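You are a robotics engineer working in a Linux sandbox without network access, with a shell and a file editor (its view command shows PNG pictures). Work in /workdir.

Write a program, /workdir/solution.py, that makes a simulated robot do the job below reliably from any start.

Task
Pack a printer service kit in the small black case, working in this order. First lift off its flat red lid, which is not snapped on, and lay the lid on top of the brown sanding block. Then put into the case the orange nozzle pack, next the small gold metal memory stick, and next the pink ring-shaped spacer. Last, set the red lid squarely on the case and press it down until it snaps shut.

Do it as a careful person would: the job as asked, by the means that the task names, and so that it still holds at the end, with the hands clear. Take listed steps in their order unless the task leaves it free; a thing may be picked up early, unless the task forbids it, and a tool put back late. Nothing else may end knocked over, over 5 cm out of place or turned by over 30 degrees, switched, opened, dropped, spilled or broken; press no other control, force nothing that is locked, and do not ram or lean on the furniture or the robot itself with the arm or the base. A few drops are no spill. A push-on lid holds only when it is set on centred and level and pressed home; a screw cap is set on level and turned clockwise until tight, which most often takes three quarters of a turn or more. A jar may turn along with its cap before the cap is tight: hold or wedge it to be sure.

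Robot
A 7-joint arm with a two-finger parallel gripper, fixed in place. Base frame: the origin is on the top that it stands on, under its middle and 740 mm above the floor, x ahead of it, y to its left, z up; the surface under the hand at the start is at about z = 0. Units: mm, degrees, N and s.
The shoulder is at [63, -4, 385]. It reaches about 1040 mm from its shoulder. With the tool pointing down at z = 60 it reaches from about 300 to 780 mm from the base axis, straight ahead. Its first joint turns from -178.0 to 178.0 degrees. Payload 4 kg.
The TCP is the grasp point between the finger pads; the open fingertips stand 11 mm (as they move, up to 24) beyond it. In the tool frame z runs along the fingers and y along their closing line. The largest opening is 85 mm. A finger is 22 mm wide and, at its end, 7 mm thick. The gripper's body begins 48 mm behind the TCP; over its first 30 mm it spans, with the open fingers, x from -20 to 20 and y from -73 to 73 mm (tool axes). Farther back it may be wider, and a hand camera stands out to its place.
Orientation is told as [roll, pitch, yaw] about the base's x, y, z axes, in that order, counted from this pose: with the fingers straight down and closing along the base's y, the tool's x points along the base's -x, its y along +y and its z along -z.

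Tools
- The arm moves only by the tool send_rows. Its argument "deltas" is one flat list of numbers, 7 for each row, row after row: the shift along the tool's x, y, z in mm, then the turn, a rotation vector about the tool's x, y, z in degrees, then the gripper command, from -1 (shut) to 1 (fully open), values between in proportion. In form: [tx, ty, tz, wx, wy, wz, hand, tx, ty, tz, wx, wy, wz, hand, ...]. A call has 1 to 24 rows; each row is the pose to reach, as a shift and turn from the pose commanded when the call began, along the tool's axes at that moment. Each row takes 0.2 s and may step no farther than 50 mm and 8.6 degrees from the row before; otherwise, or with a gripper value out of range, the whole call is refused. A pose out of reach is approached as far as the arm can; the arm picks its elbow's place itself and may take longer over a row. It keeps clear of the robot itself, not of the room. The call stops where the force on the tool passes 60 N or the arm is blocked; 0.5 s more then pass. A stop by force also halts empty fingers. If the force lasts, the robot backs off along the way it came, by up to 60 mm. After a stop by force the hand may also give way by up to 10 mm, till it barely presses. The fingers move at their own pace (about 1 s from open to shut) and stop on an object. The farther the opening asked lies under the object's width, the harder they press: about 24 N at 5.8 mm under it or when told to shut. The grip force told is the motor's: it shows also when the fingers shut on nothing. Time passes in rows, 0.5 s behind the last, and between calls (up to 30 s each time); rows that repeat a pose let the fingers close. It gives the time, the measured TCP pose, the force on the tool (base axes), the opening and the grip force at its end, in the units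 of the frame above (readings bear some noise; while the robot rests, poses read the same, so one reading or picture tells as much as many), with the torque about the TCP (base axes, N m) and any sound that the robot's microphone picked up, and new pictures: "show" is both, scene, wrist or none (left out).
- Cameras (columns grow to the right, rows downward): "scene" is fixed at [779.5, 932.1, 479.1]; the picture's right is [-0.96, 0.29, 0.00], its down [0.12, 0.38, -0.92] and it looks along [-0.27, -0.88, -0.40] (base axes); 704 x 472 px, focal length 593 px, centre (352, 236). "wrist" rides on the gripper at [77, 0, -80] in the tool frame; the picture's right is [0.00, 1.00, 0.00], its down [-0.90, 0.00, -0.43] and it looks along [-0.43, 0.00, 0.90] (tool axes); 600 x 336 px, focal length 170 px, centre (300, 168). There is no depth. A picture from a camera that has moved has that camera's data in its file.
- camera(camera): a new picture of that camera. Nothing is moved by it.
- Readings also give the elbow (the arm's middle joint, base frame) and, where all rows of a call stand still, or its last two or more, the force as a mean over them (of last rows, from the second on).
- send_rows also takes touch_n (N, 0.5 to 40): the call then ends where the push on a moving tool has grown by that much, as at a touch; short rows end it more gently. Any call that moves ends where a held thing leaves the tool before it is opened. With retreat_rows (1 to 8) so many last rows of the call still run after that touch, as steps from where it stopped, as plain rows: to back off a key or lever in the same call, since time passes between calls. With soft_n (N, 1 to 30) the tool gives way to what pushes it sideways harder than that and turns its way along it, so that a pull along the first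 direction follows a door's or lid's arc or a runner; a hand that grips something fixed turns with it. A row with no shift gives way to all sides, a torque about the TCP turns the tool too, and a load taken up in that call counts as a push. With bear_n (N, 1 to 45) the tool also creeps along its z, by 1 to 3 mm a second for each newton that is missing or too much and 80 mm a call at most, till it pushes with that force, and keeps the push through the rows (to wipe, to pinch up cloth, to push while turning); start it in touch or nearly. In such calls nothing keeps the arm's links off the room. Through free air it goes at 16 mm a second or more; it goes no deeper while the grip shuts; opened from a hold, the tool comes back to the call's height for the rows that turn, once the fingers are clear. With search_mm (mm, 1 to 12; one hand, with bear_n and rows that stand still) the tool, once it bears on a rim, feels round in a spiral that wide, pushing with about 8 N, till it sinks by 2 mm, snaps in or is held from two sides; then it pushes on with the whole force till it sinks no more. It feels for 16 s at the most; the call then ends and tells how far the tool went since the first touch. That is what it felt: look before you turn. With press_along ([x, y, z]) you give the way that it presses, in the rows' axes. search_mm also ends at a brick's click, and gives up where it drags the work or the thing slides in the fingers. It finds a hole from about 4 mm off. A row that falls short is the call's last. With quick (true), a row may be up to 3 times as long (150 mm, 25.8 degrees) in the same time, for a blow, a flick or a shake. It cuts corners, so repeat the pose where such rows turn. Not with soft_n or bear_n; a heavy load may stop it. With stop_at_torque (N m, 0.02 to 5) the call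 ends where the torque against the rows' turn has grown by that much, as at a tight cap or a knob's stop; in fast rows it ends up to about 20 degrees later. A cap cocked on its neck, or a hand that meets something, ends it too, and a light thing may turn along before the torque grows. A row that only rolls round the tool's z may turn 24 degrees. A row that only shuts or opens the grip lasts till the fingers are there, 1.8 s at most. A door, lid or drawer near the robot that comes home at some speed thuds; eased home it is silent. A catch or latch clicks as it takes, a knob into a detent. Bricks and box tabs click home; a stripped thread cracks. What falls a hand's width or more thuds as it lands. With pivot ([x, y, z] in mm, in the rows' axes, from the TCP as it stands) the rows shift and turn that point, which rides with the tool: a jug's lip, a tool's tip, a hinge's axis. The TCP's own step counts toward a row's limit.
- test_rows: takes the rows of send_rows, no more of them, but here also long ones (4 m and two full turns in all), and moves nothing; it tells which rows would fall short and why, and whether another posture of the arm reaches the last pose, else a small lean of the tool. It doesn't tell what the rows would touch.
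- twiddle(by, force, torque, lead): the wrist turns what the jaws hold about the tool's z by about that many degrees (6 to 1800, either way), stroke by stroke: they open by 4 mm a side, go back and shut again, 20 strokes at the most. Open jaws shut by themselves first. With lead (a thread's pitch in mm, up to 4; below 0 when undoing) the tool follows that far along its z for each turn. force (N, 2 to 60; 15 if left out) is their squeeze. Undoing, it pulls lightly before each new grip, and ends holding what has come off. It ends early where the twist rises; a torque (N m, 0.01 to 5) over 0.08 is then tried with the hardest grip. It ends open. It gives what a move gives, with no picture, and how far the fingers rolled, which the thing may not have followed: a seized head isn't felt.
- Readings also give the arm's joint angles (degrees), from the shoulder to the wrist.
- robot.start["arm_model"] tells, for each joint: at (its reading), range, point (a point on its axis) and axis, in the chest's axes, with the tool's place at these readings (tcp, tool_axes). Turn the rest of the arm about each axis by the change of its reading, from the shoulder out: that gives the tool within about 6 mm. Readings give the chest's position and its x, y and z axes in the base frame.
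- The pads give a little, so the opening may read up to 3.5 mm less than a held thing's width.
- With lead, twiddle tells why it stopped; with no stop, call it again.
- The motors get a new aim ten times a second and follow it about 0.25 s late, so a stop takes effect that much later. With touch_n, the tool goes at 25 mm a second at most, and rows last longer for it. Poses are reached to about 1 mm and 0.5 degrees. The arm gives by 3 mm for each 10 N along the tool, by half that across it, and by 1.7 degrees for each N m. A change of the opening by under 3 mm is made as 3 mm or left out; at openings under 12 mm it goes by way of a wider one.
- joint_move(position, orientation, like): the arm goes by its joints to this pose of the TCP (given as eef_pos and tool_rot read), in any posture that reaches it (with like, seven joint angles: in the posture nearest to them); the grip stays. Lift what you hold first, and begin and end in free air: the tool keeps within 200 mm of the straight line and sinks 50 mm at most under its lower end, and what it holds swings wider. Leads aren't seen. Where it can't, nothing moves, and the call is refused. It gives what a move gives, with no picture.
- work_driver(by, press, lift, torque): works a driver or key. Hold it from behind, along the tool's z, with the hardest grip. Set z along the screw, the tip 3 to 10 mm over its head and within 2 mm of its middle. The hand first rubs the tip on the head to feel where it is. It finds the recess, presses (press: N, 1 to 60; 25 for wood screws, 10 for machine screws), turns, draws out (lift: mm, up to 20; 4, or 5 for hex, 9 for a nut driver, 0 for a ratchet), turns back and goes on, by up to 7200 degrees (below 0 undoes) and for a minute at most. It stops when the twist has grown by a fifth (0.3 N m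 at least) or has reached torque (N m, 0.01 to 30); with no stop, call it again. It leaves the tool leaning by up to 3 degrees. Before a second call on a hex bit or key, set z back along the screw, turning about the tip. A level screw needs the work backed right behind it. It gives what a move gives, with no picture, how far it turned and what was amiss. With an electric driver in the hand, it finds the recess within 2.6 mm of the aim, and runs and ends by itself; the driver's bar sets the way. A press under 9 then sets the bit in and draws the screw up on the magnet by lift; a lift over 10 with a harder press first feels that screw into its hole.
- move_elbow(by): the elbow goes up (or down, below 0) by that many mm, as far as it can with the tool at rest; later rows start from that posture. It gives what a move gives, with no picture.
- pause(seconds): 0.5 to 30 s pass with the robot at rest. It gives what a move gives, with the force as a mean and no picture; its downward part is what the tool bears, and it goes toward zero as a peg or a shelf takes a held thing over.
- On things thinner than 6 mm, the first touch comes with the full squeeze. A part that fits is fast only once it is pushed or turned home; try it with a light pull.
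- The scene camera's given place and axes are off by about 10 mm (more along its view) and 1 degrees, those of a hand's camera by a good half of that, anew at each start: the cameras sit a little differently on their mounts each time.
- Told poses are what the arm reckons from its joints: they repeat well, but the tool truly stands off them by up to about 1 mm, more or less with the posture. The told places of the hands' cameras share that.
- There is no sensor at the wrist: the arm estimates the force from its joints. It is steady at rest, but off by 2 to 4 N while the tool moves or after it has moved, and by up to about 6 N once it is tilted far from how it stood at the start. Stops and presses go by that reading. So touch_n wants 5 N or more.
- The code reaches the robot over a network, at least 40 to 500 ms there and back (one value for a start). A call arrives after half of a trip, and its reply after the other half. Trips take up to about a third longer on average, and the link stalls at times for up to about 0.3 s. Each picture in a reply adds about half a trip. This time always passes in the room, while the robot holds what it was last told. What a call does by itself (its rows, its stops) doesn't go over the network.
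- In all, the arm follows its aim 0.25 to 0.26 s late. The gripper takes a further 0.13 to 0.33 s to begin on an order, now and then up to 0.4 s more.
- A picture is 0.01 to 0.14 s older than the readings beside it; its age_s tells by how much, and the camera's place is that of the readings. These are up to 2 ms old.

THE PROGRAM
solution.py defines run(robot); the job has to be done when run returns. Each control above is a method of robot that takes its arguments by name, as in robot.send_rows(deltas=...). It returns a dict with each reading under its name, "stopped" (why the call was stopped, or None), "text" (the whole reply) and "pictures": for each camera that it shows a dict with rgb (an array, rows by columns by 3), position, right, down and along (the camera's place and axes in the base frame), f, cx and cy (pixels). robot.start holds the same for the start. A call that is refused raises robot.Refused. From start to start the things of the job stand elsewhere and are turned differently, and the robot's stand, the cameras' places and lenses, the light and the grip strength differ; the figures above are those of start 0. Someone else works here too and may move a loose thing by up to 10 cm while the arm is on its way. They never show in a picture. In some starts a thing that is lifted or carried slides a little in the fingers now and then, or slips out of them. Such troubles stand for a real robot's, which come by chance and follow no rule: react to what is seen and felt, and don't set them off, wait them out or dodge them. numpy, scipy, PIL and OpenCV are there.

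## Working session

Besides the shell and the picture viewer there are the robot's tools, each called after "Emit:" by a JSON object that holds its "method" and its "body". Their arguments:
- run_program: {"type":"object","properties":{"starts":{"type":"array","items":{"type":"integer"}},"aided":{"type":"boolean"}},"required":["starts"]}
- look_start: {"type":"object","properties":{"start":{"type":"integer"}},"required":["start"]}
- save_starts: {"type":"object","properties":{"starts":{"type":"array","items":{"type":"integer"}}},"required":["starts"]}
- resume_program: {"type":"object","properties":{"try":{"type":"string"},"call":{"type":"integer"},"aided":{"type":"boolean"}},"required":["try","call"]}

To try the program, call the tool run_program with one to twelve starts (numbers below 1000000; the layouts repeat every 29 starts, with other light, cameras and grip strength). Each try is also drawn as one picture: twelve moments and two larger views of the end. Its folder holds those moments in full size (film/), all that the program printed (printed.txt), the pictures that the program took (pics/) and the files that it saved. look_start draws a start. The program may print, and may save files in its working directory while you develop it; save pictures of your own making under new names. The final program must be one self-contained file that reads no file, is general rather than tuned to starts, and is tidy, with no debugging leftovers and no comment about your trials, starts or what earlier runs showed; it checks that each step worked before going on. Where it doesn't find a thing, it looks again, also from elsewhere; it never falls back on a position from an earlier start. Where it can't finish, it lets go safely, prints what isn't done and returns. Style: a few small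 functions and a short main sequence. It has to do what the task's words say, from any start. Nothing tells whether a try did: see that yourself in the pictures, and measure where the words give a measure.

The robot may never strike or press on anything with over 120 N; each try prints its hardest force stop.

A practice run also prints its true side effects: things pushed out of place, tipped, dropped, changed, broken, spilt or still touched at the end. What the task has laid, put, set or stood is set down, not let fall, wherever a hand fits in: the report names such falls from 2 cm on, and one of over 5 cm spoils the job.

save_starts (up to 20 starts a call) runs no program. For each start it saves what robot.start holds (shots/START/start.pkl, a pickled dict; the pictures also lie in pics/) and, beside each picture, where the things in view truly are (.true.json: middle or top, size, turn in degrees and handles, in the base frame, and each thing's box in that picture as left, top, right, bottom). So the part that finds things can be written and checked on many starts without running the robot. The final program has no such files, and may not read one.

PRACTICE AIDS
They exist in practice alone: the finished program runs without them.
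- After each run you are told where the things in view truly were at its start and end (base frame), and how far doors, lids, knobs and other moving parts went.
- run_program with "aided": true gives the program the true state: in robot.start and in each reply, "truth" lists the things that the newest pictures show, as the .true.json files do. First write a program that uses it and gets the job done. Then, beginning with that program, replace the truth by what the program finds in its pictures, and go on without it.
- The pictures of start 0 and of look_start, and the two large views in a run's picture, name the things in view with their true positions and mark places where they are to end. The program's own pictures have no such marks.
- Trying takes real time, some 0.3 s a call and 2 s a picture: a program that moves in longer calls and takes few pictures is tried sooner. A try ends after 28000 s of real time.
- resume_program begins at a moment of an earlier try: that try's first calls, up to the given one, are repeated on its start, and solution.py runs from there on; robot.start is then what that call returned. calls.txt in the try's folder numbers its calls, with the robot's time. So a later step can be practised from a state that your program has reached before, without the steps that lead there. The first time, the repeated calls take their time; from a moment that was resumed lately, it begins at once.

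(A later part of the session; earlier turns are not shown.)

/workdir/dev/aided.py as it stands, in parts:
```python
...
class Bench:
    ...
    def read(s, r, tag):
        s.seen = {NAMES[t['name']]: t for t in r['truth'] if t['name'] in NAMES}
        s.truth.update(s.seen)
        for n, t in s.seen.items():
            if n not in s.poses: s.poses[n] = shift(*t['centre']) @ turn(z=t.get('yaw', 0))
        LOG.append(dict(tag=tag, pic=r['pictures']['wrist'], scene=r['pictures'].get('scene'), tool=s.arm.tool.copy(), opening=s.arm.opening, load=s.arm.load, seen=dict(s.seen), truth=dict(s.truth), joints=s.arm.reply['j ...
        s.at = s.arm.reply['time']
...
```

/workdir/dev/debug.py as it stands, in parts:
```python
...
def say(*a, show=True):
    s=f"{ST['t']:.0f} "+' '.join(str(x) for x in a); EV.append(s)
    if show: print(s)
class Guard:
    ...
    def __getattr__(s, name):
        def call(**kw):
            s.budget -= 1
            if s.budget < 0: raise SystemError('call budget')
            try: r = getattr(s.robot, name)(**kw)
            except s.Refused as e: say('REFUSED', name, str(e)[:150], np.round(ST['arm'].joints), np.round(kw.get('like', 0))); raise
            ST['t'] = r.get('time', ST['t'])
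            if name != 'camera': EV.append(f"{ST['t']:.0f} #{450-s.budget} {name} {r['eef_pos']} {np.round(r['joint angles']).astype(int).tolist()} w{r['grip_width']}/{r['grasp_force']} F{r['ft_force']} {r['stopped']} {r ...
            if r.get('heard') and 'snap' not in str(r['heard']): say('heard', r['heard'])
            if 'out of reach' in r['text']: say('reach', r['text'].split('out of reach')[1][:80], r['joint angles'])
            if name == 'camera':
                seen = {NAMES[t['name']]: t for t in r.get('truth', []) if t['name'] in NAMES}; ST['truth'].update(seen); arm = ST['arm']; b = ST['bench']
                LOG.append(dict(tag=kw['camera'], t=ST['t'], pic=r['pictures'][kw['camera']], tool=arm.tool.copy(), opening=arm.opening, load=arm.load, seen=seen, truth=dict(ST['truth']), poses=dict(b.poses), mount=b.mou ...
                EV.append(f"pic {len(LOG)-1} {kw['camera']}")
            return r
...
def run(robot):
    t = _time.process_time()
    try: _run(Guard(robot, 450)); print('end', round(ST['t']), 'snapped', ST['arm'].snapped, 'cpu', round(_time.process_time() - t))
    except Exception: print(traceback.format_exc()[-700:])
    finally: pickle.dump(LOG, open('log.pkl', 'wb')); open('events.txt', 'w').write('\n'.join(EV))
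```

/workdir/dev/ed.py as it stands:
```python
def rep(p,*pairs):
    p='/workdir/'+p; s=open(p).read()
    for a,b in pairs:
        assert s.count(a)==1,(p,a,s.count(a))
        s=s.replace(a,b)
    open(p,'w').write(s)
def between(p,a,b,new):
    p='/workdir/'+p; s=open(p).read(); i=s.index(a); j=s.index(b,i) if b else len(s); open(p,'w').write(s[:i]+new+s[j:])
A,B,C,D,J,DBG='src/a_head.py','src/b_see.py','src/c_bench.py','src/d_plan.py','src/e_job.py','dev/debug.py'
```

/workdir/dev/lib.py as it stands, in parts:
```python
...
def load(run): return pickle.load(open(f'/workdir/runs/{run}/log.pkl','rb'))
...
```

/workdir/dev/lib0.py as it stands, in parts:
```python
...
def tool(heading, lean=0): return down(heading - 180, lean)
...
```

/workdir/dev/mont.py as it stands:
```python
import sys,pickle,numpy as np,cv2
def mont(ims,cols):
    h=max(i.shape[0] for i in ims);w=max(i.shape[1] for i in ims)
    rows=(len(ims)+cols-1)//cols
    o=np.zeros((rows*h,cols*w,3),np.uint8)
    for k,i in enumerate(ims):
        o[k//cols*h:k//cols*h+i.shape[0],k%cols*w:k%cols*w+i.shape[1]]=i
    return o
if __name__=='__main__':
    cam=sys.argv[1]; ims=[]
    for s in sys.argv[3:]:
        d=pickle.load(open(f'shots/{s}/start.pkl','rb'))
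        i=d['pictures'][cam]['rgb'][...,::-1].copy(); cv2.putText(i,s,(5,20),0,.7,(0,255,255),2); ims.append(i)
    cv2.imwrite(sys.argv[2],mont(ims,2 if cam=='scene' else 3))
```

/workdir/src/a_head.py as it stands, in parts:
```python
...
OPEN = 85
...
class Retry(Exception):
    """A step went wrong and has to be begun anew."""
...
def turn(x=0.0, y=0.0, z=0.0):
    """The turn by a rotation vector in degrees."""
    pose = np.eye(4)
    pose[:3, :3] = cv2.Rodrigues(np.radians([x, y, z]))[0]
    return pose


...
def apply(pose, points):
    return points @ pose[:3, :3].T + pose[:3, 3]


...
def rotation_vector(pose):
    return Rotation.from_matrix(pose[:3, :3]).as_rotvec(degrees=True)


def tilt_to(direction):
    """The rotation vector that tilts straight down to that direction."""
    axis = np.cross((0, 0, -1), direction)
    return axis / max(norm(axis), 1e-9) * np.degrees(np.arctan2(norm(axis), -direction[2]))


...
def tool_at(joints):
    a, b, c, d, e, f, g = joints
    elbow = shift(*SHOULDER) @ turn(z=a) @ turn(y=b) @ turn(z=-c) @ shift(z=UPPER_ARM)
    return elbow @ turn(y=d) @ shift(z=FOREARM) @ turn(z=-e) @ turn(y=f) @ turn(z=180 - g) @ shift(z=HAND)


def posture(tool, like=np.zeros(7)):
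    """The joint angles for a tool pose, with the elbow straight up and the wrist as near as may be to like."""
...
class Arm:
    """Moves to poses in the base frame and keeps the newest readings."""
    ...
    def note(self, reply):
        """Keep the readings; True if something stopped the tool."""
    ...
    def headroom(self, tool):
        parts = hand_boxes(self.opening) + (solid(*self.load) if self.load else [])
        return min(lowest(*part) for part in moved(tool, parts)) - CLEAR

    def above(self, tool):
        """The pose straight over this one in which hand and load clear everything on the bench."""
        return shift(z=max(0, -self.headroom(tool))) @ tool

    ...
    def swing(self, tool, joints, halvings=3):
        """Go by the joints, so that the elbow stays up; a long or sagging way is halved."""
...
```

```bash
cd /workdir; sed -n '/^1[01][0-9] grip pack/,/^172/p' runs/015_start18/events.txt | grep -v "^pic" | cut -c1-150 | head -50; grep -n "" runs/015_start18/calls.txt | sed -n '58,66p;76,82p' | cut -c1-150
```

```text
112 grip pack (40, 60, 0.0, array([603., 442.,  27.]), 42)
114 #58 send_rows [603.1, 443.1, 106.4] [50, 59, 0, 88, -87, -25, 54] w60.2/0.0 F[-2.2, -0.3, 0.3] None None
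115 #59 send_rows [602.6, 442.2, 106.2] [51, 59, 1, 89, -84, -25, 51] w60.2/0.1 F[-1.8, 0.7, 0.2] None None
120 #60 send_rows [602.5, 441.8, 26.9] [51, 68, 1, 86, -72, -26, 37] w60.2/0.2 F[-0.6, 0.2, 2.5] None None
122 #61 send_rows [602.5, 441.9, 27.2] [50, 68, 1, 86, -72, -26, 38] w39.0/24.1 F[-0.3, 0.4, 1.7] None None
124 #62 send_rows [602.7, 441.6, 122.7] [50, 57, 0, 89, -88, -25, 56] w39.0/24.4 F[0.3, 0.7, 0.0] None None
124 REFUSED joint_move it found no way there; nothing moved [ 50.  57.  -0.  89. -88. -25.  56.] [ 46.  49.   0.  92. -42.  14.  39.]
127 #64 send_rows [487.3, 509.0, 145.3] [22, 58, -41, 90, -112, -23, 126] w39.0/24.9 F[-1.4, 1.1, -0.9] None None
127 REFUSED joint_move it found no way there; nothing moved [  22.   58.  -41.   90. -112.  -23.  126.] [ 44.  48.   0.  92. -77.  27.  89.]
129 #66 send_rows [440.6, 561.6, 189.5] [13, 65, -59, 91, -112, -21, 150] w39.0/24.4 F[-1.7, 0.1, -1.0] None None
129 REFUSED joint_move it found no way there; nothing moved [  13.   65.  -59.   91. -112.  -21.  150.] [ 45.  50.   0.  93. -82.  34. 103.]
131 #68 send_rows [400.2, 580.9, 190.2] [12, 71, -66, 92, -110, -21, 162] w39.0/23.8 F[-2.0, 0.1, -1.8] None None
131 REFUSED joint_move it found no way there; nothing moved [  12.   71.  -66.   92. -110.  -21.  162.] [42. 42.  0. 94.  5. 53. 21.]
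135 #70 send_rows [411.4, 281.8, 169.1] [10, 57, -58, 93, -129, -72, 163] w39.0/24.3 F[1.5, 1.4, 0.0] None None
135 load pack [20.4 -0.8 43.3] [-0.0, 0.3, -1.1]
135 fit case 0.99 [0.4, 1.5, 0.0] moved 0
144 #72 joint_move [436.2, 350.4, 160.6] [32, 45, -17, 90, -164, -48, 6] w39.0/24.4 F[0.7, 0.3, -1.4] None None
154 #73 joint_move [563.5, 405.9, 141.5] [42, 49, 1, 90, -170, -18, -174] w39.0/24.2 F[-0.8, -0.8, 0.0] None None
164 #74 joint_move [634.1, 453.1, 194.1] [39, 49, -1, 88, -129, -4, -32] w39.0/23.9 F[-0.6, 0.7, 0.5] None None
164 REFUSED joint_move it found no way there; nothing moved [  39.   49.   -1.   88. -129.   -4.  -32.] [  38.   49.    0.   87. -107.   13.  127.]
170 #76 send_rows [617.9, 517.6, 230.8] [25, 51, -21, 87, -176, 3, -152] w39.0/23.6 F[-2.7, -0.5, -0.7] None None
175 #77 joint_move [641.5, 556.8, 294.0] [36, 50, -1, 85, -129, 25, -116] w39.0/24.0 F[-2.0, 0.6, -1.1] None None
182 #78 joint_move [544.2, 572.2, 280.3] [34, 49, -2, 84, -89, 37, -61] w39.0/24.0 F[-0.9, 1.0, -1.5] None None
187 #79 joint_move [464.0, 456.2, 193.8] [33, 48, -2, 83, -40, 48, -16] w39.0/24.3 F[-1.0, 0.7, -2.7] None None
191 #80 joint_move [503.2, 240.9, 168.6] [32, 47, 0, 82, 7, 61, 30] w39.0/24.3 F[0.6, 1.1, 0.1] None None
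191 load pack [23.1 -0.7 48.4] [-0.0, 0.4, -1.4]
191 fit case 0 [0.2, 1.3, 0.0] moved 0
191 not spotted case pic 23
193 #82 send_rows [501.6, 238.7, 174.0] [32, 47, 0, 82, 8, 61, 29] w39.0/24.5 F[0.9, 0.3, 1.1] None None
198 #83 send_rows [502.8, 239.6, 92.5] [32, 55, 0, 83, 8, 52, 28] w39.0/23.9 F[0.5, 0.7, 1.7] stopped in row 22: the force on the tool changed by as m
199 #84 send_rows [502.8, 239.6, 92.5] [32, 55, 0, 83, 8, 52, 28] w45.1/0.0 F[0.5, 0.8, 1.3] None None
201 #85 send_rows [502.9, 239.8, 148.0] [32, 49, 0, 82, 8, 59, 29] w45.1/0.0 F[0.8, 0.2, 0.7] None None
201 fit case 0.99 [0.5, 0.8, 0.0] moved 0
201 fit pack 0.8 [9.1, 21.8, 0.0] moved 1
201 grip stick (16, 36, 0.0, array([481., 363.,  25.]), 0)
204 #87 send_rows [502.9, 239.4, 147.4] [32, 49, 0, 82, 8, 59, 29] w36.5/0.1 F[0.7, 0.1, 0.7] None None
205 #88 joint_move [480.6, 363.2, 107.3] [41, 53, 0, 82, 1, 45, 18] w36.5/0.0 F[0.2, -0.7, -0.4] None None
205 fit stick 0.78 [-0.3, 1.3, 0.0] moved 1
205 grip stick (16, 36, 0.0, array([482., 364.,  25.]), 0)
207 #90 send_rows [481.9, 363.8, 108.2] [40, 53, 0, 82, 0, 45, 18] w36.5/0.0 F[-0.5, -0.9, 0.1] None None
208 #91 send_rows [480.7, 364.1, 108.2] [40, 53, 0, 82, 0, 45, 18] w36.5/0.1 F[-0.1, -1.2, 0.0] None None
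213 #92 send_rows [482.6, 363.6, 25.3] [40, 61, 0, 82, 1, 37, 17] w36.5/0.0 F[0.2, -0.2, 0.8] None None
215 #93 send_rows [482.5, 363.6, 25.2] [40, 61, 0, 82, 1, 37, 17] w16.0/24.8 F[0.2, -0.2, 0.8] None None
217 #94 send_rows [481.9, 364.1, 121.1] [40, 52, -1, 82, 1, 46, 17] w16.0/24.6 F[-1.0, -0.4, -1.4] None None
219 #95 joint_move [417.4, 296.5, 110.4] [39, 44, -1, 103, 2, 32, 24] w16.0/24.6 F[1.6, 0.3, 0.4] None None
219 load stick [-0.2 -1.  22.9] [-0.5, 1.8, -0.5]
219 fit case 0.99 [0.9, 0.9, 0.0] moved 0
221 #97 joint_move [509.6, 255.4, 110.3] [29, 49, -1, 91, 1, 40, 35] w16.0/24.7 F[-0.7, 1.3, 0.2] None None
221 load stick [ 0.3 -0.4 23.7] [0.2, 1.6, 0.6]
221 fit case 0.99 [0.3, 0.7, 0.0] moved 1
58:58 114.2 s send_rows
59:59 115.4 s send_rows
60:60 120.1 s send_rows
61:61 121.9 s send_rows
62:62 124.1 s send_rows
63:63 127.0 s send_rows
64:64 129.0 s send_rows
65:65 130.7 s send_rows
66:66 135.0 s send_rows
76:76 191.1 s camera
77:77 192.6 s send_rows
78:78 197.8 s send_rows
79:79 199.3 s send_rows
80:80 201.3 s send_rows
81:81 201.6 s camera
82:82 203.6 s send_rows
```

```bash
cd /workdir; cat src/a_head.py > solution.py; cat >> solution.py <<'E'

def run(robot):
    arm = Arm(robot); arm.asked = 0; J0 = arm.joints.copy(); T0 = arm.tool.copy()
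    def go(tool, like):
        angles = Rotation.from_matrix(tool[:3, :3] * (-1, 1, -1)).as_euler("xyz", degrees=True)
        kw = {} if like is None else dict(like=list(map(float, like)))
        try:
            r = robot.joint_move(position=tool[:3, 3].tolist(), orientation=angles.tolist(), **kw)
            arm.note(r); print("   ok", np.round(arm.joints), r["time"]); return True
        except robot.Refused as e:
            print("   no", e); return False
    print(J0, T0[:3, 3])
    for j in ([46,49,0,92,-42,14,39], [46,49,0,92,-42,25,39], [46,49,0,92,-88,14,56], [46,49,0,92,-88,-5,56], [46,49,0,92,-42,-25,39], [46,45,0,92,-42,14,39], [42,42,0,94,5,53,21], [50,57,0,89,-88,25,56]):
        j = np.array(j, float); print(j, tool_at(j)[:3, 3].round(), 'lowest', round(min(tool_at(q)[2, 3] for q in np.linspace(arm.joints, j, 20))))
        if go(tool_at(j), j):
            go(T0, J0)
E
```

```text
(no output)
```

Emit:
{"method": "resume_program", "body": {"try": "runs/015_start18", "call": 62}}

```text
start 18: the program ran to its end; ended at 143 s after 11 calls; force stops 0; side effects: nozzle pack is still touched; picture: runs/016_start18/film.png
truly, at the start (base frame, mm): fuse case lid middle [500.0, 236.0, 67.0], turned 65.0 degrees; sanding block middle [381.0, 142.0, 15.0], turned 100.0 degrees; nozzle pack middle [645.0, 449.0, 9.0], turned -170.0 degrees; fuse case middle [500.0, 235.0, 30.0], turned 65.0 degrees; metal memory stick middle [482.0, 363.0, 3.0], turned 58.0 degrees; pink printed spacer middle [236.0, 243.0, 10.0], turned 23.0 degrees; sponge middle [250.0, 150.0, 16.0]; steel tweezers middle [434.0, -30.0, 4.0], turned 166.0 degrees
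truly, at the end (base frame, mm): fuse case lid middle [382.0, 141.0, 36.0], turned 99.0 degrees; sanding block middle [381.0, 142.0, 15.0], turned 100.0 degrees; nozzle pack middle [645.0, 449.0, 105.0], turned -170.0 degrees; fuse case middle [500.0, 235.0, 30.0], turned 65.0 degrees; metal memory stick middle [482.0, 363.0, 3.0], turned 58.0 degrees; pink printed spacer middle [236.0, 243.0, 10.0], turned 23.0 degrees; stuck first layer middle [750.0, 140.0, 9.0], turned 180.0 degrees; spare build plate middle [750.0, 140.0, 3.0], turned 180.0 degrees; ruler middle [750.0, 35.0, 2.0], turned 180.0 degrees
truly, parts that move: tweezer leaf turns from 0 (shut) to 4 (open) degrees: -0 at the start, -0 to -0 on the way, -0 at the end
[ 49.8  57.   -0.2  89.1 -88.4 -25.3  56.5] [602.8 441.8 122.5]
[ 46.  49.   0.  92. -42.  14.  39.] [483. 511. 148.] lowest 123
   no it found no way there; nothing moved
[ 46.  49.   0.  92. -42.  25.  39.] [425. 504. 138.] lowest 123
   no it found no way there; nothing moved
[ 46.  49.   0.  92. -88.  14.  56.] [494. 557. 182.] lowest 123
   ok [ 45.  49.  -2.  92. -86.  13.  54.] 127.6
   ok [ 50.  57.   0.  89. -88. -25.  56.] 130.5
[ 46.  49.   0.  92. -88.  -5.  56.] [573. 492. 178.] lowest 123
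   ok [ 46.  49.   0.  92. -88.  -5.  56.] 132.5
   ok [ 50.  57.   0.  89. -88. -25.  56.] 134.5
[ 46.  49.   0.  92. -42. -25.  39.] [656. 491. 260.] lowest 123
   ok [ 46.  49.   0.  92. -42. -24.  39.] 137.8
   ok [ 49.  57.  -1.  89. -87. -26.  56.] 141.9
[ 46.  45.   0.  92. -42.  14.  39.] [494. 521. 195.] lowest 122
   no it found no way there; nothing moved
[42. 42.  0. 94.  5. 53. 21.] [410. 286. 166.] lowest 122
   no it found no way there; nothing moved
[ 50.  57.   0.  89. -88.  25.  56.] [398. 607. 118.] lowest 96
   no it found no way there; nothing moved
```

```bash
cd /workdir; cat > /tmp/t.py <<'E'
import sys,re; sys.path.insert(0,'/workdir/dev')
from lib import *
def feats(a,b):
    a,b=np.array(a,float),np.array(b,float); P=[tool_at(j) for j in np.linspace(a,b,30)]
    g=np.array([p[2,:3] for p in P]); gt=np.degrees(np.arccos(np.clip(g@g[0],-1,1)))
    X=np.array([p[:3,3] for p in P]); u=(X[-1]-X[0]); u/=norm(u)+1e-9; dev=norm((X-X[0])-np.outer((X-X[0])@u,u),axis=1).max()
    nose=np.array([apply(p,np.array([40,0,70.])) for p in P])
    return dict(gend=gt[-1].round(),gmax=gt.max().round(),dev=dev.round(),sink=(min(X[0,2],X[-1,2])-X[:,2].min()).round(),rot=norm(rotation_vector(inv(P[0])@P[-1])).round(),nose=nose[:,2].min().round(),end=X[-1].round())
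J0=[49.8,57,0,89.1,-88.4,-25.3,56.5]
for ok,j in (('no',[46,49,0,92,-42,14,39]),('no',[46,49,0,92,-42,25,39]),('ok',[46,49,0,92,-88,14,56]),('ok',[46,49,0,92,-88,-5,56]),('ok',[46,49,0,92,-42,-25,39]),('no',[46,45,0,92,-42,14,39]),('no',[42,42,0,94,5,53,21]),('no',[50,57,0,89,-88,25,56])):
    print(ok,{k:v.tolist() for k,v in feats(J0,j).items()})
print({k:v.tolist() for k,v in feats([39,49,-1,88,-129,-4,-32],[38,49,0,87,-107,13,127]).items()})
# all loaded joint moves
import glob
out=[]
for f in glob.glob('/workdir/runs/01[35]*/events.txt'):
    prev=None
    for l in open(f):
        m=re.search(r'#\d+ (\w+) \[.*?\] (\[.*?\]) w([\d.]+)/([\d.]+)',l)
        if not m: continue
        j=eval(m[2])
        if prev and m[1]=='joint_move' and float(m[4])>10 and float(m[3])>5: out.append((feats(prev,j),float(m[3])))
        prev=j
print(len(out)); 
for k in('gend','gmax','dev','sink','rot'): print(k,sorted([(float(o[k]),w) for o,w in out])[-8:])
E
python3 /tmp/t.py
```

```text
no {'gend': 16.0, 'gmax': 16.0, 'dev': 42.0, 'sink': 0.0, 'rot': 43.0, 'nose': 98.0, 'end': [483.0, 511.0, 148.0]}
no {'gend': 26.0, 'gmax': 26.0, 'dev': 56.0, 'sink': 0.0, 'rot': 51.0, 'nose': 88.0, 'end': [425.0, 504.0, 138.0]}
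ok {'gend': 32.0, 'gmax': 32.0, 'dev': 16.0, 'sink': 0.0, 'rot': 37.0, 'nose': 96.0, 'end': [494.0, 557.0, 182.0]}
ok {'gend': 17.0, 'gmax': 17.0, 'dev': 4.0, 'sink': 0.0, 'rot': 19.0, 'nose': 98.0, 'end': [573.0, 492.0, 178.0]}
ok {'gend': 19.0, 'gmax': 19.0, 'dev': 9.0, 'sink': 0.0, 'rot': 30.0, 'nose': 98.0, 'end': [656.0, 491.0, 260.0]}
no {'gend': 13.0, 'gmax': 13.0, 'dev': 41.0, 'sink': 0.0, 'rot': 42.0, 'nose': 98.0, 'end': [494.0, 521.0, 195.0]}
no {'gend': 52.0, 'gmax': 52.0, 'dev': 131.0, 'sink': 0.0, 'rot': 75.0, 'nose': 80.0, 'end': [410.0, 286.0, 166.0]}
no {'gend': 41.0, 'gmax': 41.0, 'dev': 29.0, 'sink': 22.0, 'rot': 50.0, 'nose': 57.0, 'end': [398.0, 607.0, 118.0]}
{'gend': 89.0, 'gmax': 89.0, 'dev': 9.0, 'sink': 0.0, 'rot': 179.0, 'nose': 119.0, 'end': [618.0, 521.0, 232.0]}
404
gend [(34.0, 39.1), (34.0, 39.1), (36.0, 40.0), (38.0, 39.1), (49.0, 39.0), (64.0, 39.0), (66.0, 39.0), (74.0, 39.0)]
gmax [(34.0, 39.1), (34.0, 39.1), (36.0, 40.0), (38.0, 39.1), (49.0, 39.0), (64.0, 39.0), (66.0, 39.0), (74.0, 39.0)]
dev [(30.0, 15.9), (30.0, 16.0), (30.0, 22.0), (31.0, 16.0), (31.0, 16.0), (35.0, 16.0), (43.0, 16.0), (49.0, 15.9)]
sink [(4.0, 16.0), (4.0, 39.5), (5.0, 39.7), (6.0, 39.1), (7.0, 39.0), (10.0, 40.0), (15.0, 39.0), (28.0, 78.7)]
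rot [(125.0, 61.9), (131.0, 15.9), (131.0, 15.9), (139.0, 61.9), (141.0, 16.1), (175.0, 39.0), (175.0, 39.0), (180.0, 39.0)]
```

```bash
cd /workdir; python3 - <<'E'
s=open('solution.py').read()
i=s.index("    for j in ([46"); 
s=s[:i]+'''    for j in ([46,49,0,92,-42,14,39], [46,49,0,92,-52,14,39], [46,49,0,92,-62,14,39], [46,49,0,92,-75,14,39], [46,49,0,92,-42,5,39], [46,49,0,92,-42,-5,39], [46,35,0,92,-42,14,39], [46,35,0,92,-88,25,56], [46,35,0,92,-88,45,56], [42,32,0,94,5,53,21], [42,42,0,94,92,25,-124], [42,42,0,94,-175,-53,-159]):
        j = np.array(j, float); print(j, tool_at(j)[:3, 3].round(), end='')
        if go(tool_at(j), j):
            go(T0, J0)
    j = np.array([46,49,0,92,-42,14,39.]); print('no like'); go(tool_at(j), None)
'''
open('solution.py','w').write(s)
E
```

```text
(no output)
```

Emit:
{"method": "resume_program", "body": {"try": "runs/015_start18", "call": 59}}

```text
start 18: the program ran to its end; ended at 231 s after 25 calls; force stops 0; side effects: none; picture: runs/017_start18/film.png
truly, at the start (base frame, mm): fuse case lid middle [500.0, 236.0, 67.0], turned 65.0 degrees; sanding block middle [381.0, 142.0, 15.0], turned 100.0 degrees; nozzle pack middle [645.0, 449.0, 9.0], turned -170.0 degrees; fuse case middle [500.0, 235.0, 30.0], turned 65.0 degrees; metal memory stick middle [482.0, 363.0, 3.0], turned 58.0 degrees; pink printed spacer middle [236.0, 243.0, 10.0], turned 23.0 degrees; sponge middle [250.0, 150.0, 16.0]; steel tweezers middle [434.0, -30.0, 4.0], turned 166.0 degrees
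truly, at the end (base frame, mm): fuse case lid middle [382.0, 141.0, 36.0], turned 99.0 degrees; sanding block middle [381.0, 142.0, 15.0], turned 100.0 degrees; nozzle pack middle [645.0, 449.0, 9.0], turned -170.0 degrees; fuse case middle [500.0, 235.0, 30.0], turned 65.0 degrees; metal memory stick middle [482.0, 363.0, 3.0], turned 58.0 degrees; pink printed spacer middle [236.0, 243.0, 10.0], turned 23.0 degrees; sponge middle [250.0, 150.0, 16.0]
truly, parts that move: tweezer leaf turns from 0 (shut) to 4 (open) degrees: -0 at the start, -0 to -0 on the way, -0 at the end
[ 50.6  59.    0.8  89.1 -84.1 -25.3  50.9] [602.7 442.1 105.9]
[ 46.  49.   0.  92. -42.  14.  39.] [483. 511. 148.]   ok [ 45.  49.  -1.  92. -40.  13.  38.] 118.6
   ok [ 51.  59.   2.  89. -83. -25.  49.] 121.8
[ 46.  49.   0.  92. -52.  14.  39.] [482. 522. 154.]   ok [ 46.  49.   0.  92. -54.  14.  40.] 124.7
   ok [ 51.  59.   1.  89. -83. -25.  50.] 127.7
[ 46.  49.   0.  92. -62.  14.  39.] [483. 533. 161.]   ok [ 45.  49.  -2.  92. -59.  13.  37.] 130.6
   ok [ 51.  59.   1.  89. -85. -25.  51.] 133.5
[ 46.  49.   0.  92. -75.  14.  39.] [487. 546. 171.]   ok [ 47.  49.   2.  92. -75.  15.  39.] 136.4
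   ok [ 51.  59.   1.  89. -84. -25.  51.] 139.4
[ 46.  49.   0.  92. -42.   5.  39.] [529. 512. 165.]   ok [ 46.  49.   0.  92. -43.   6.  40.] 142.6
   ok [ 51.  59.   2.  89. -84. -25.  50.] 145.8
[ 46.  49.   0.  92. -42.  -5.  39.] [577. 509. 190.]   ok [ 46.  49.  -0.  92. -45.  -5.  42.] 148.9
   ok [ 51.  59.   1.  89. -85. -25.  52.] 152.0
[ 46.  35.   0.  92. -42.  14.  39.] [509. 538. 315.]   ok [ 45.  35.  -1.  92. -40.  14.  38.] 155.2
   ok [ 51.  59.   1.  89. -85. -25.  52.] 158.4
[ 46.  35.   0.  92. -88.  25.  56.] [462. 604. 368.]   ok [ 45.  35.  -2.  92. -87.  24.  56.] 161.8
   ok [ 51.  59.   1.  89. -83. -25.  50.] 165.3
[ 46.  35.   0.  92. -88.  45.  56.] [363. 629. 403.]   ok [ 44.  35.  -3.  92. -87.  44.  56.] 169.7
   ok [ 51.  59.   1.  89. -84. -25.  51.] 174.2
[42. 32.  0. 94.  5. 53. 21.] [433. 307. 248.]   ok [41. 32. -0. 94.  5. 53. 21.] 179.6
   ok [ 51.  59.   1.  89. -84. -25.  51.] 185.1
[  42.   42.    0.   94.   92.   25. -124.] [667. 370. 273.]   ok [  42.   42.    0.   94.   93.   24. -124.] 194.9
   ok [ 51.  59.   1.  89. -83. -25.  50.] 204.6
[  42.   42.    0.   94. -175.  -53. -159.] [410. 286. 166.]   ok [  42.   42.    0.   94. -175.  -53. -159.] 216.1
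   ok [ 51.  59.   1.  89. -85. -25.  51.] 227.5
no like
   ok [ 49.  49.   6.  93. -54.  16.  49.] 230.6
```

Emit:
{"method": "resume_program", "body": {"try": "runs/015_start18", "call": 62}}

```text
start 18: the program ran to its end; ended at 176 s after 16 calls; force stops 0; side effects: nozzle pack is still touched; picture: runs/018_start18/film.png
truly, at the start (base frame, mm): fuse case lid middle [500.0, 236.0, 67.0], turned 65.0 degrees; sanding block middle [381.0, 142.0, 15.0], turned 100.0 degrees; nozzle pack middle [645.0, 449.0, 9.0], turned -170.0 degrees; fuse case middle [500.0, 235.0, 30.0], turned 65.0 degrees; metal memory stick middle [482.0, 363.0, 3.0], turned 58.0 degrees; pink printed spacer middle [236.0, 243.0, 10.0], turned 23.0 degrees; sponge middle [250.0, 150.0, 16.0]; steel tweezers middle [434.0, -30.0, 4.0], turned 166.0 degrees
truly, at the end (base frame, mm): fuse case lid middle [382.0, 141.0, 36.0], turned 99.0 degrees; sanding block middle [381.0, 142.0, 15.0], turned 100.0 degrees; nozzle pack middle [505.0, 541.0, 121.0], turned -129.0 degrees; fuse case middle [500.0, 235.0, 30.0], turned 65.0 degrees; metal memory stick middle [482.0, 363.0, 3.0], turned 58.0 degrees; pink printed spacer middle [236.0, 243.0, 10.0], turned 23.0 degrees; sponge middle [250.0, 150.0, 16.0]
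truly, parts that move: tweezer leaf turns from 0 (shut) to 4 (open) degrees: -0 at the start, -0 to -0 on the way, -0 at the end
[ 49.8  57.   -0.2  89.1 -88.4 -25.3  56.5] [602.8 441.8 122.5]
[ 46.  49.   0.  92. -42.  14.  39.] [483. 511. 148.]   no it found no way there; nothing moved
[ 46.  49.   0.  92. -52.  14.  39.] [482. 522. 154.]   no it found no way there; nothing moved
[ 46.  49.   0.  92. -62.  14.  39.] [483. 533. 161.]   no it found no way there; nothing moved
[ 46.  49.   0.  92. -75.  14.  39.] [487. 546. 171.]   ok [ 46.  49.   1.  92. -78.  15.  42.] 128.0
   ok [ 50.  57.  -0.  89. -88. -25.  56.] 130.9
[ 46.  49.   0.  92. -42.   5.  39.] [529. 512. 165.]   no it found no way there; nothing moved
[ 46.  49.   0.  92. -42.  -5.  39.] [577. 509. 190.]   ok [ 46.  49.  -0.  92. -39.  -5.  36.] 135.8
   ok [ 50.  57.  -0.  89. -88. -25.  57.] 140.4
[ 46.  35.   0.  92. -42.  14.  39.] [509. 538. 315.]   no it found no way there; nothing moved
[ 46.  35.   0.  92. -88.  25.  56.] [462. 604. 368.]   no it found no way there; nothing moved
[ 46.  35.   0.  92. -88.  45.  56.] [363. 629. 403.]   no it found no way there; nothing moved
[42. 32.  0. 94.  5. 53. 21.] [433. 307. 248.]   no it found no way there; nothing moved
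[  42.   42.    0.   94.   92.   25. -124.] [667. 370. 273.]   no it found no way there; nothing moved
[  42.   42.    0.   94. -175.  -53. -159.] [410. 286. 166.]   ok [  42.   42.    1.   94. -176.  -53. -158.] 157.1
   ok [ 50.  57.  -0.  89. -88. -25.  56.] 172.5
no like
   ok [ 62.  51.  26.  93. -76.  28.  62.] 176.2
```

```bash
cd /workdir; cat > /tmp/t.py <<'E'
import sys,re; sys.path.insert(0,'/workdir/dev')
from lib import *
def feats(a,b):
    a,b=np.array(a,float),np.array(b,float); P=[tool_at(j) for j in np.linspace(a,b,30)]; s=np.linspace(0,1,30)
    rv=rotation_vector(inv(P[0])@P[-1]); S=[P[0]@turn(*rv*t) for t in s]
    od=max(norm(rotation_vector(inv(p)@q)) for p,q in zip(P,S))
    gd=max(np.degrees(np.arccos(np.clip(p[2,:3]@q[2,:3],-1,1))) for p,q in zip(P,S))
    tilt=np.array([norm(tilt_to(p[:3,2])) for p in P])
    g=np.array([p[2,:3] for p in P]); gt=np.degrees(np.arccos(np.clip(g@g[0],-1,1)))
    return f"od {od:.1f} gd {gd:.1f} tilt {tilt[0]:.0f} {tilt.min():.0f} {tilt.max():.0f} {tilt[-1]:.0f} g {gt.max():.0f} {gt[-1]:.0f} rot {norm(rv):.0f} dj {np.abs(a-b).max():.0f} {np.abs(a-b).sum():.0f} {norm(a-b):.0f}"
J0=[49.8,57,0,89.1,-88.4,-25.3,56.5]
for ok,j in (('no',[46,49,0,92,-42,14,39]),('no',[46,49,0,92,-42,25,39]),('no',[46,45,0,92,-42,14,39]),('no',[42,42,0,94,5,53,21]),('no',[50,57,0,89,-88,25,56]),('no',[46,49,0,92,-62,14,39]),('no',[46,49,0,92,-42,5,39]),('no',[46,35,0,92,-88,25,56]),('no',[46,35,0,92,-88,45,56]),('no',[42,42,0,94,92,25,-124]),
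 ('ok',[46,49,0,92,-88,14,56]),('ok',[46,49,0,92,-88,-5,56]),('ok',[46,49,0,92,-42,-25,39]),('ok',[46,49,0,92,-75,14,39]),('ok',[46,49,0,92,-42,-5,39]),('ok',[42,42,0,94,-175,-53,-159])):
    print(ok,j,feats(J0,j))
print(feats([39,49,-1,88,-129,-4,-32],[38,49,0,87,-107,13,127]))
E
python3 /tmp/t.py
```

```text
no [46, 49, 0, 92, -42, 14, 39] od 5.5 gd 5.3 tilt 42 30 42 30 g 16 16 rot 43 dj 46 118 64
no [46, 49, 0, 92, -42, 25, 39] od 7.0 gd 6.8 tilt 42 26 42 26 g 26 26 rot 51 dj 50 129 71
no [46, 45, 0, 92, -42, 14, 39] od 5.6 gd 5.5 tilt 42 34 42 34 g 13 13 rot 42 dj 46 122 65
no [42, 42, 0, 94, 5, 53, 21] od 22.3 gd 19.9 tilt 42 4 42 10 g 52 52 rot 75 dj 93 235 128
no [50, 57, 0, 89, -88, 25, 56] od 0.1 gd 0.1 tilt 42 34 42 41 g 41 41 rot 50 dj 50 52 50
no [46, 49, 0, 92, -62, 14, 39] od 3.6 gd 3.6 tilt 42 34 42 34 g 26 26 rot 36 dj 39 98 51
no [46, 49, 0, 92, -42, 5, 39] od 4.3 gd 4.2 tilt 42 35 42 35 g 8 8 rot 37 dj 46 109 59
no [46, 35, 0, 92, -88, 25, 56] od 2.2 gd 1.6 tilt 42 41 56 56 g 40 40 rot 51 dj 50 80 55
no [46, 35, 0, 92, -88, 45, 56] od 3.1 gd 2.2 tilt 42 39 64 64 g 52 52 rot 69 dj 70 100 74
no [42, 42, 0, 94, 92, 25, -124] od 25.3 gd 19.7 tilt 42 34 50 50 g 21 10 rot 13 dj 180 439 261
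ok [46, 49, 0, 92, -88, 14, 56] od 0.5 gd 0.3 tilt 42 37 42 41 g 32 32 rot 37 dj 39 55 40
ok [46, 49, 0, 92, -88, -5, 56] od 0.3 gd 0.2 tilt 42 39 42 39 g 17 17 rot 19 dj 20 36 22
ok [46, 49, 0, 92, -42, -25, 39] od 0.6 gd 0.5 tilt 42 42 60 60 g 19 19 rot 30 dj 46 79 50
ok [46, 49, 0, 92, -75, 14, 39] od 2.4 gd 2.4 tilt 42 37 42 37 g 34 34 rot 37 dj 39 85 46
ok [46, 49, 0, 92, -42, -5, 39] od 2.9 gd 2.9 tilt 42 42 45 43 g 3 1 rot 32 dj 46 99 54
ok [42, 42, 0, 94, -175, -53, -159] od 176.8 gd 47.1 tilt 42 10 42 10 g 64 52 rot 75 dj 216 358 235
od 173.8 gd 83.7 tilt 41 41 49 49 g 89 89 rot 179 dj 159 201 161
```

```bash
cd /workdir; cat >> /tmp/t.py <<'E'
print()
import glob
for f in sorted(glob.glob('/workdir/runs/01[235]*/events.txt')):
    prev=None
    for l in open(f):
        m=re.search(r'#\d+ (\w+) \[.*?\] (\[.*?\]) w([\d.]+)',l)
        if not m: continue
        j=eval(m[2])
        if prev and m[1]=='joint_move' and abs(float(m[3])-39.3)<1.2 and prev[5]*j[5]<0 and 'w40' not in l: print(f[14:25],prev,j,feats(prev,j))
        prev=j
E
python3 /tmp/t.py | tail -n +19
```

```text
013_start10 [50, 47, 0, 101, -61, -4, 34] [36, 44, 0, 95, -28, 27, 26] od 2.8 gd 2.6 tilt 34 21 34 21 g 15 15 rot 23 dj 33 95 49
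013_start25 [-85, 39, 0, 108, -54, 17, 13] [-82, 26, 3, 135, -70, -11, 43] od 2.7 gd 2.6 tilt 26 25 26 26 g 28 28 rot 29 dj 30 120 53
013_start25 [-79, 26, 2, 133, -37, -4, 6] [-75, 27, 3, 130, -10, 4, -24] od 1.0 gd 1.0 tilt 24 19 24 19 g 6 6 rot 6 dj 30 74 41
013_start3/ [-55, 38, -1, 127, 49, -14, -20] [-43, 32, 0, 126, 17, 11, -29] od 1.5 gd 1.5 tilt 27 12 27 12 g 15 15 rot 35 dj 32 86 44
013_start5/ [27, 58, 1, 85, -15, -14, 11] [36, 47, 1, 91, -9, 18, -17] od 2.6 gd 2.3 tilt 51 24 51 24 g 32 32 rot 32 dj 32 92 46
013_start6/ [23, 47, -1, 107, 11, -16, -5] [27, 44, 0, 97, 2, 23, -15] od 0.3 gd 0.3 tilt 42 16 42 16 g 26 26 rot 30 dj 39 76 43
015_start15 [42, 37, 0, 114, -20, 5, -8] [41, 34, 0, 126, -38, -10, 4] od 1.1 gd 1.1 tilt 24 24 29 29 g 6 6 rot 11 dj 18 61 29
015_start20 [47, 40, 1, 124, -11, -12, -7] [43, 39, 0, 110, 2, 16, -24] od 1.6 gd 1.5 tilt 28 15 28 15 g 13 13 rot 15 dj 28 78 38
015_start5/ [27, 62, 1, 84, -14, -17, 10] [36, 48, 0, 90, -6, 17, -19] od 2.9 gd 2.6 tilt 51 25 51 25 g 31 31 rot 31 dj 34 101 49
```

```bash
cd /workdir/dev; python3 - <<'E'
from ed import *
between(A,"    def swing(","    def travel",'''    def swing(self, tool, joints, halvings=4):
        """Go by the joints, so that the elbow stays up. A long or sagging way, or one that flips the wrist, is halved."""
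        way = np.linspace(self.joints, joints, 9)
        turns = np.abs(joints - self.joints)
        awkward = turns[:6].max() > 60 or self.load and joints[5] * self.joints[5] < 0 and turns.max() > 32
        if halvings and (awkward or min(self.headroom(tool_at(j)) for j in way) < -7):
            halfway = self.above(tool_at(way[4]))
            self.swing(halfway, posture(halfway, way[4]), halvings - 1)
            return self.swing(tool, joints, halvings - 1)
        angles = Rotation.from_matrix(tool[:3, :3] * (-1, 1, -1)).as_euler("xyz", degrees=True)
        if self.note(self.robot.joint_move(position=tool[:3, 3].tolist(), orientation=angles.tolist(),
                                           like=joints.tolist())):
            raise Retry("the hand was stopped on its way")

''')
E
cat > inject.py <<'E'

import random
_rng = random.Random(); _plan = {'load': None, 'left': {}}
_swing = Arm.swing
def _drop_swing(arm, tool, joints, halvings=4):
    if arm.load and arm.taken_at is not _plan['load']:
        _plan['load'] = arm.taken_at; n = arm.load[0]; _plan['left'].setdefault(n, DROPS.get(n, 0))
        _plan['at'] = _rng.choice((0, 0, 1)) if _plan['left'][n] else -1
    if arm.load and halvings == 4:
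        _plan['at'] -= 1
        if _plan['at'] == -1:
            n = arm.load[0]; _plan['left'][n] -= 1
            j = arm.joints + _rng.random() * (joints - arm.joints); t = arm.above(tool_at(j)); _swing(arm, t, posture(t, j))
            say('DROP', n, (arm.tool @ arm.load[1])[:3, 3].round())
            arm.robot.send_rows(deltas=[0] * 6 + [min(1, 2 * (arm.opening + 8) / OPEN - 1)])
            arm.note(arm.robot.send_rows(deltas=[0] * 6 + [-1]))
    return _swing(arm, tool, joints, halvings)
Arm.swing = _drop_swing
DROPS = dict(lid=1, pack=1, stick=1, spacer=1)
E
cd ..; cat > build.sh <<'E'
#!/bin/sh
cd /workdir; cat src/a_head.py src/b_see.py src/c_bench.py src/d_plan.py src/e_job.py > solution.py
[ "$1" = final ] || cat dev/debug.py >> solution.py
[ "$1" = drop ] && cat dev/inject.py >> solution.py
python3 -m py_compile solution.py && wc -l solution.py
E
sed -i 's/Guard(robot, 450)/Guard(robot, 700)/; s/#{450-s.budget}/#{700-s.budget}/' dev/debug.py; ./build.sh drop
```

```text
1033 solution.py
```

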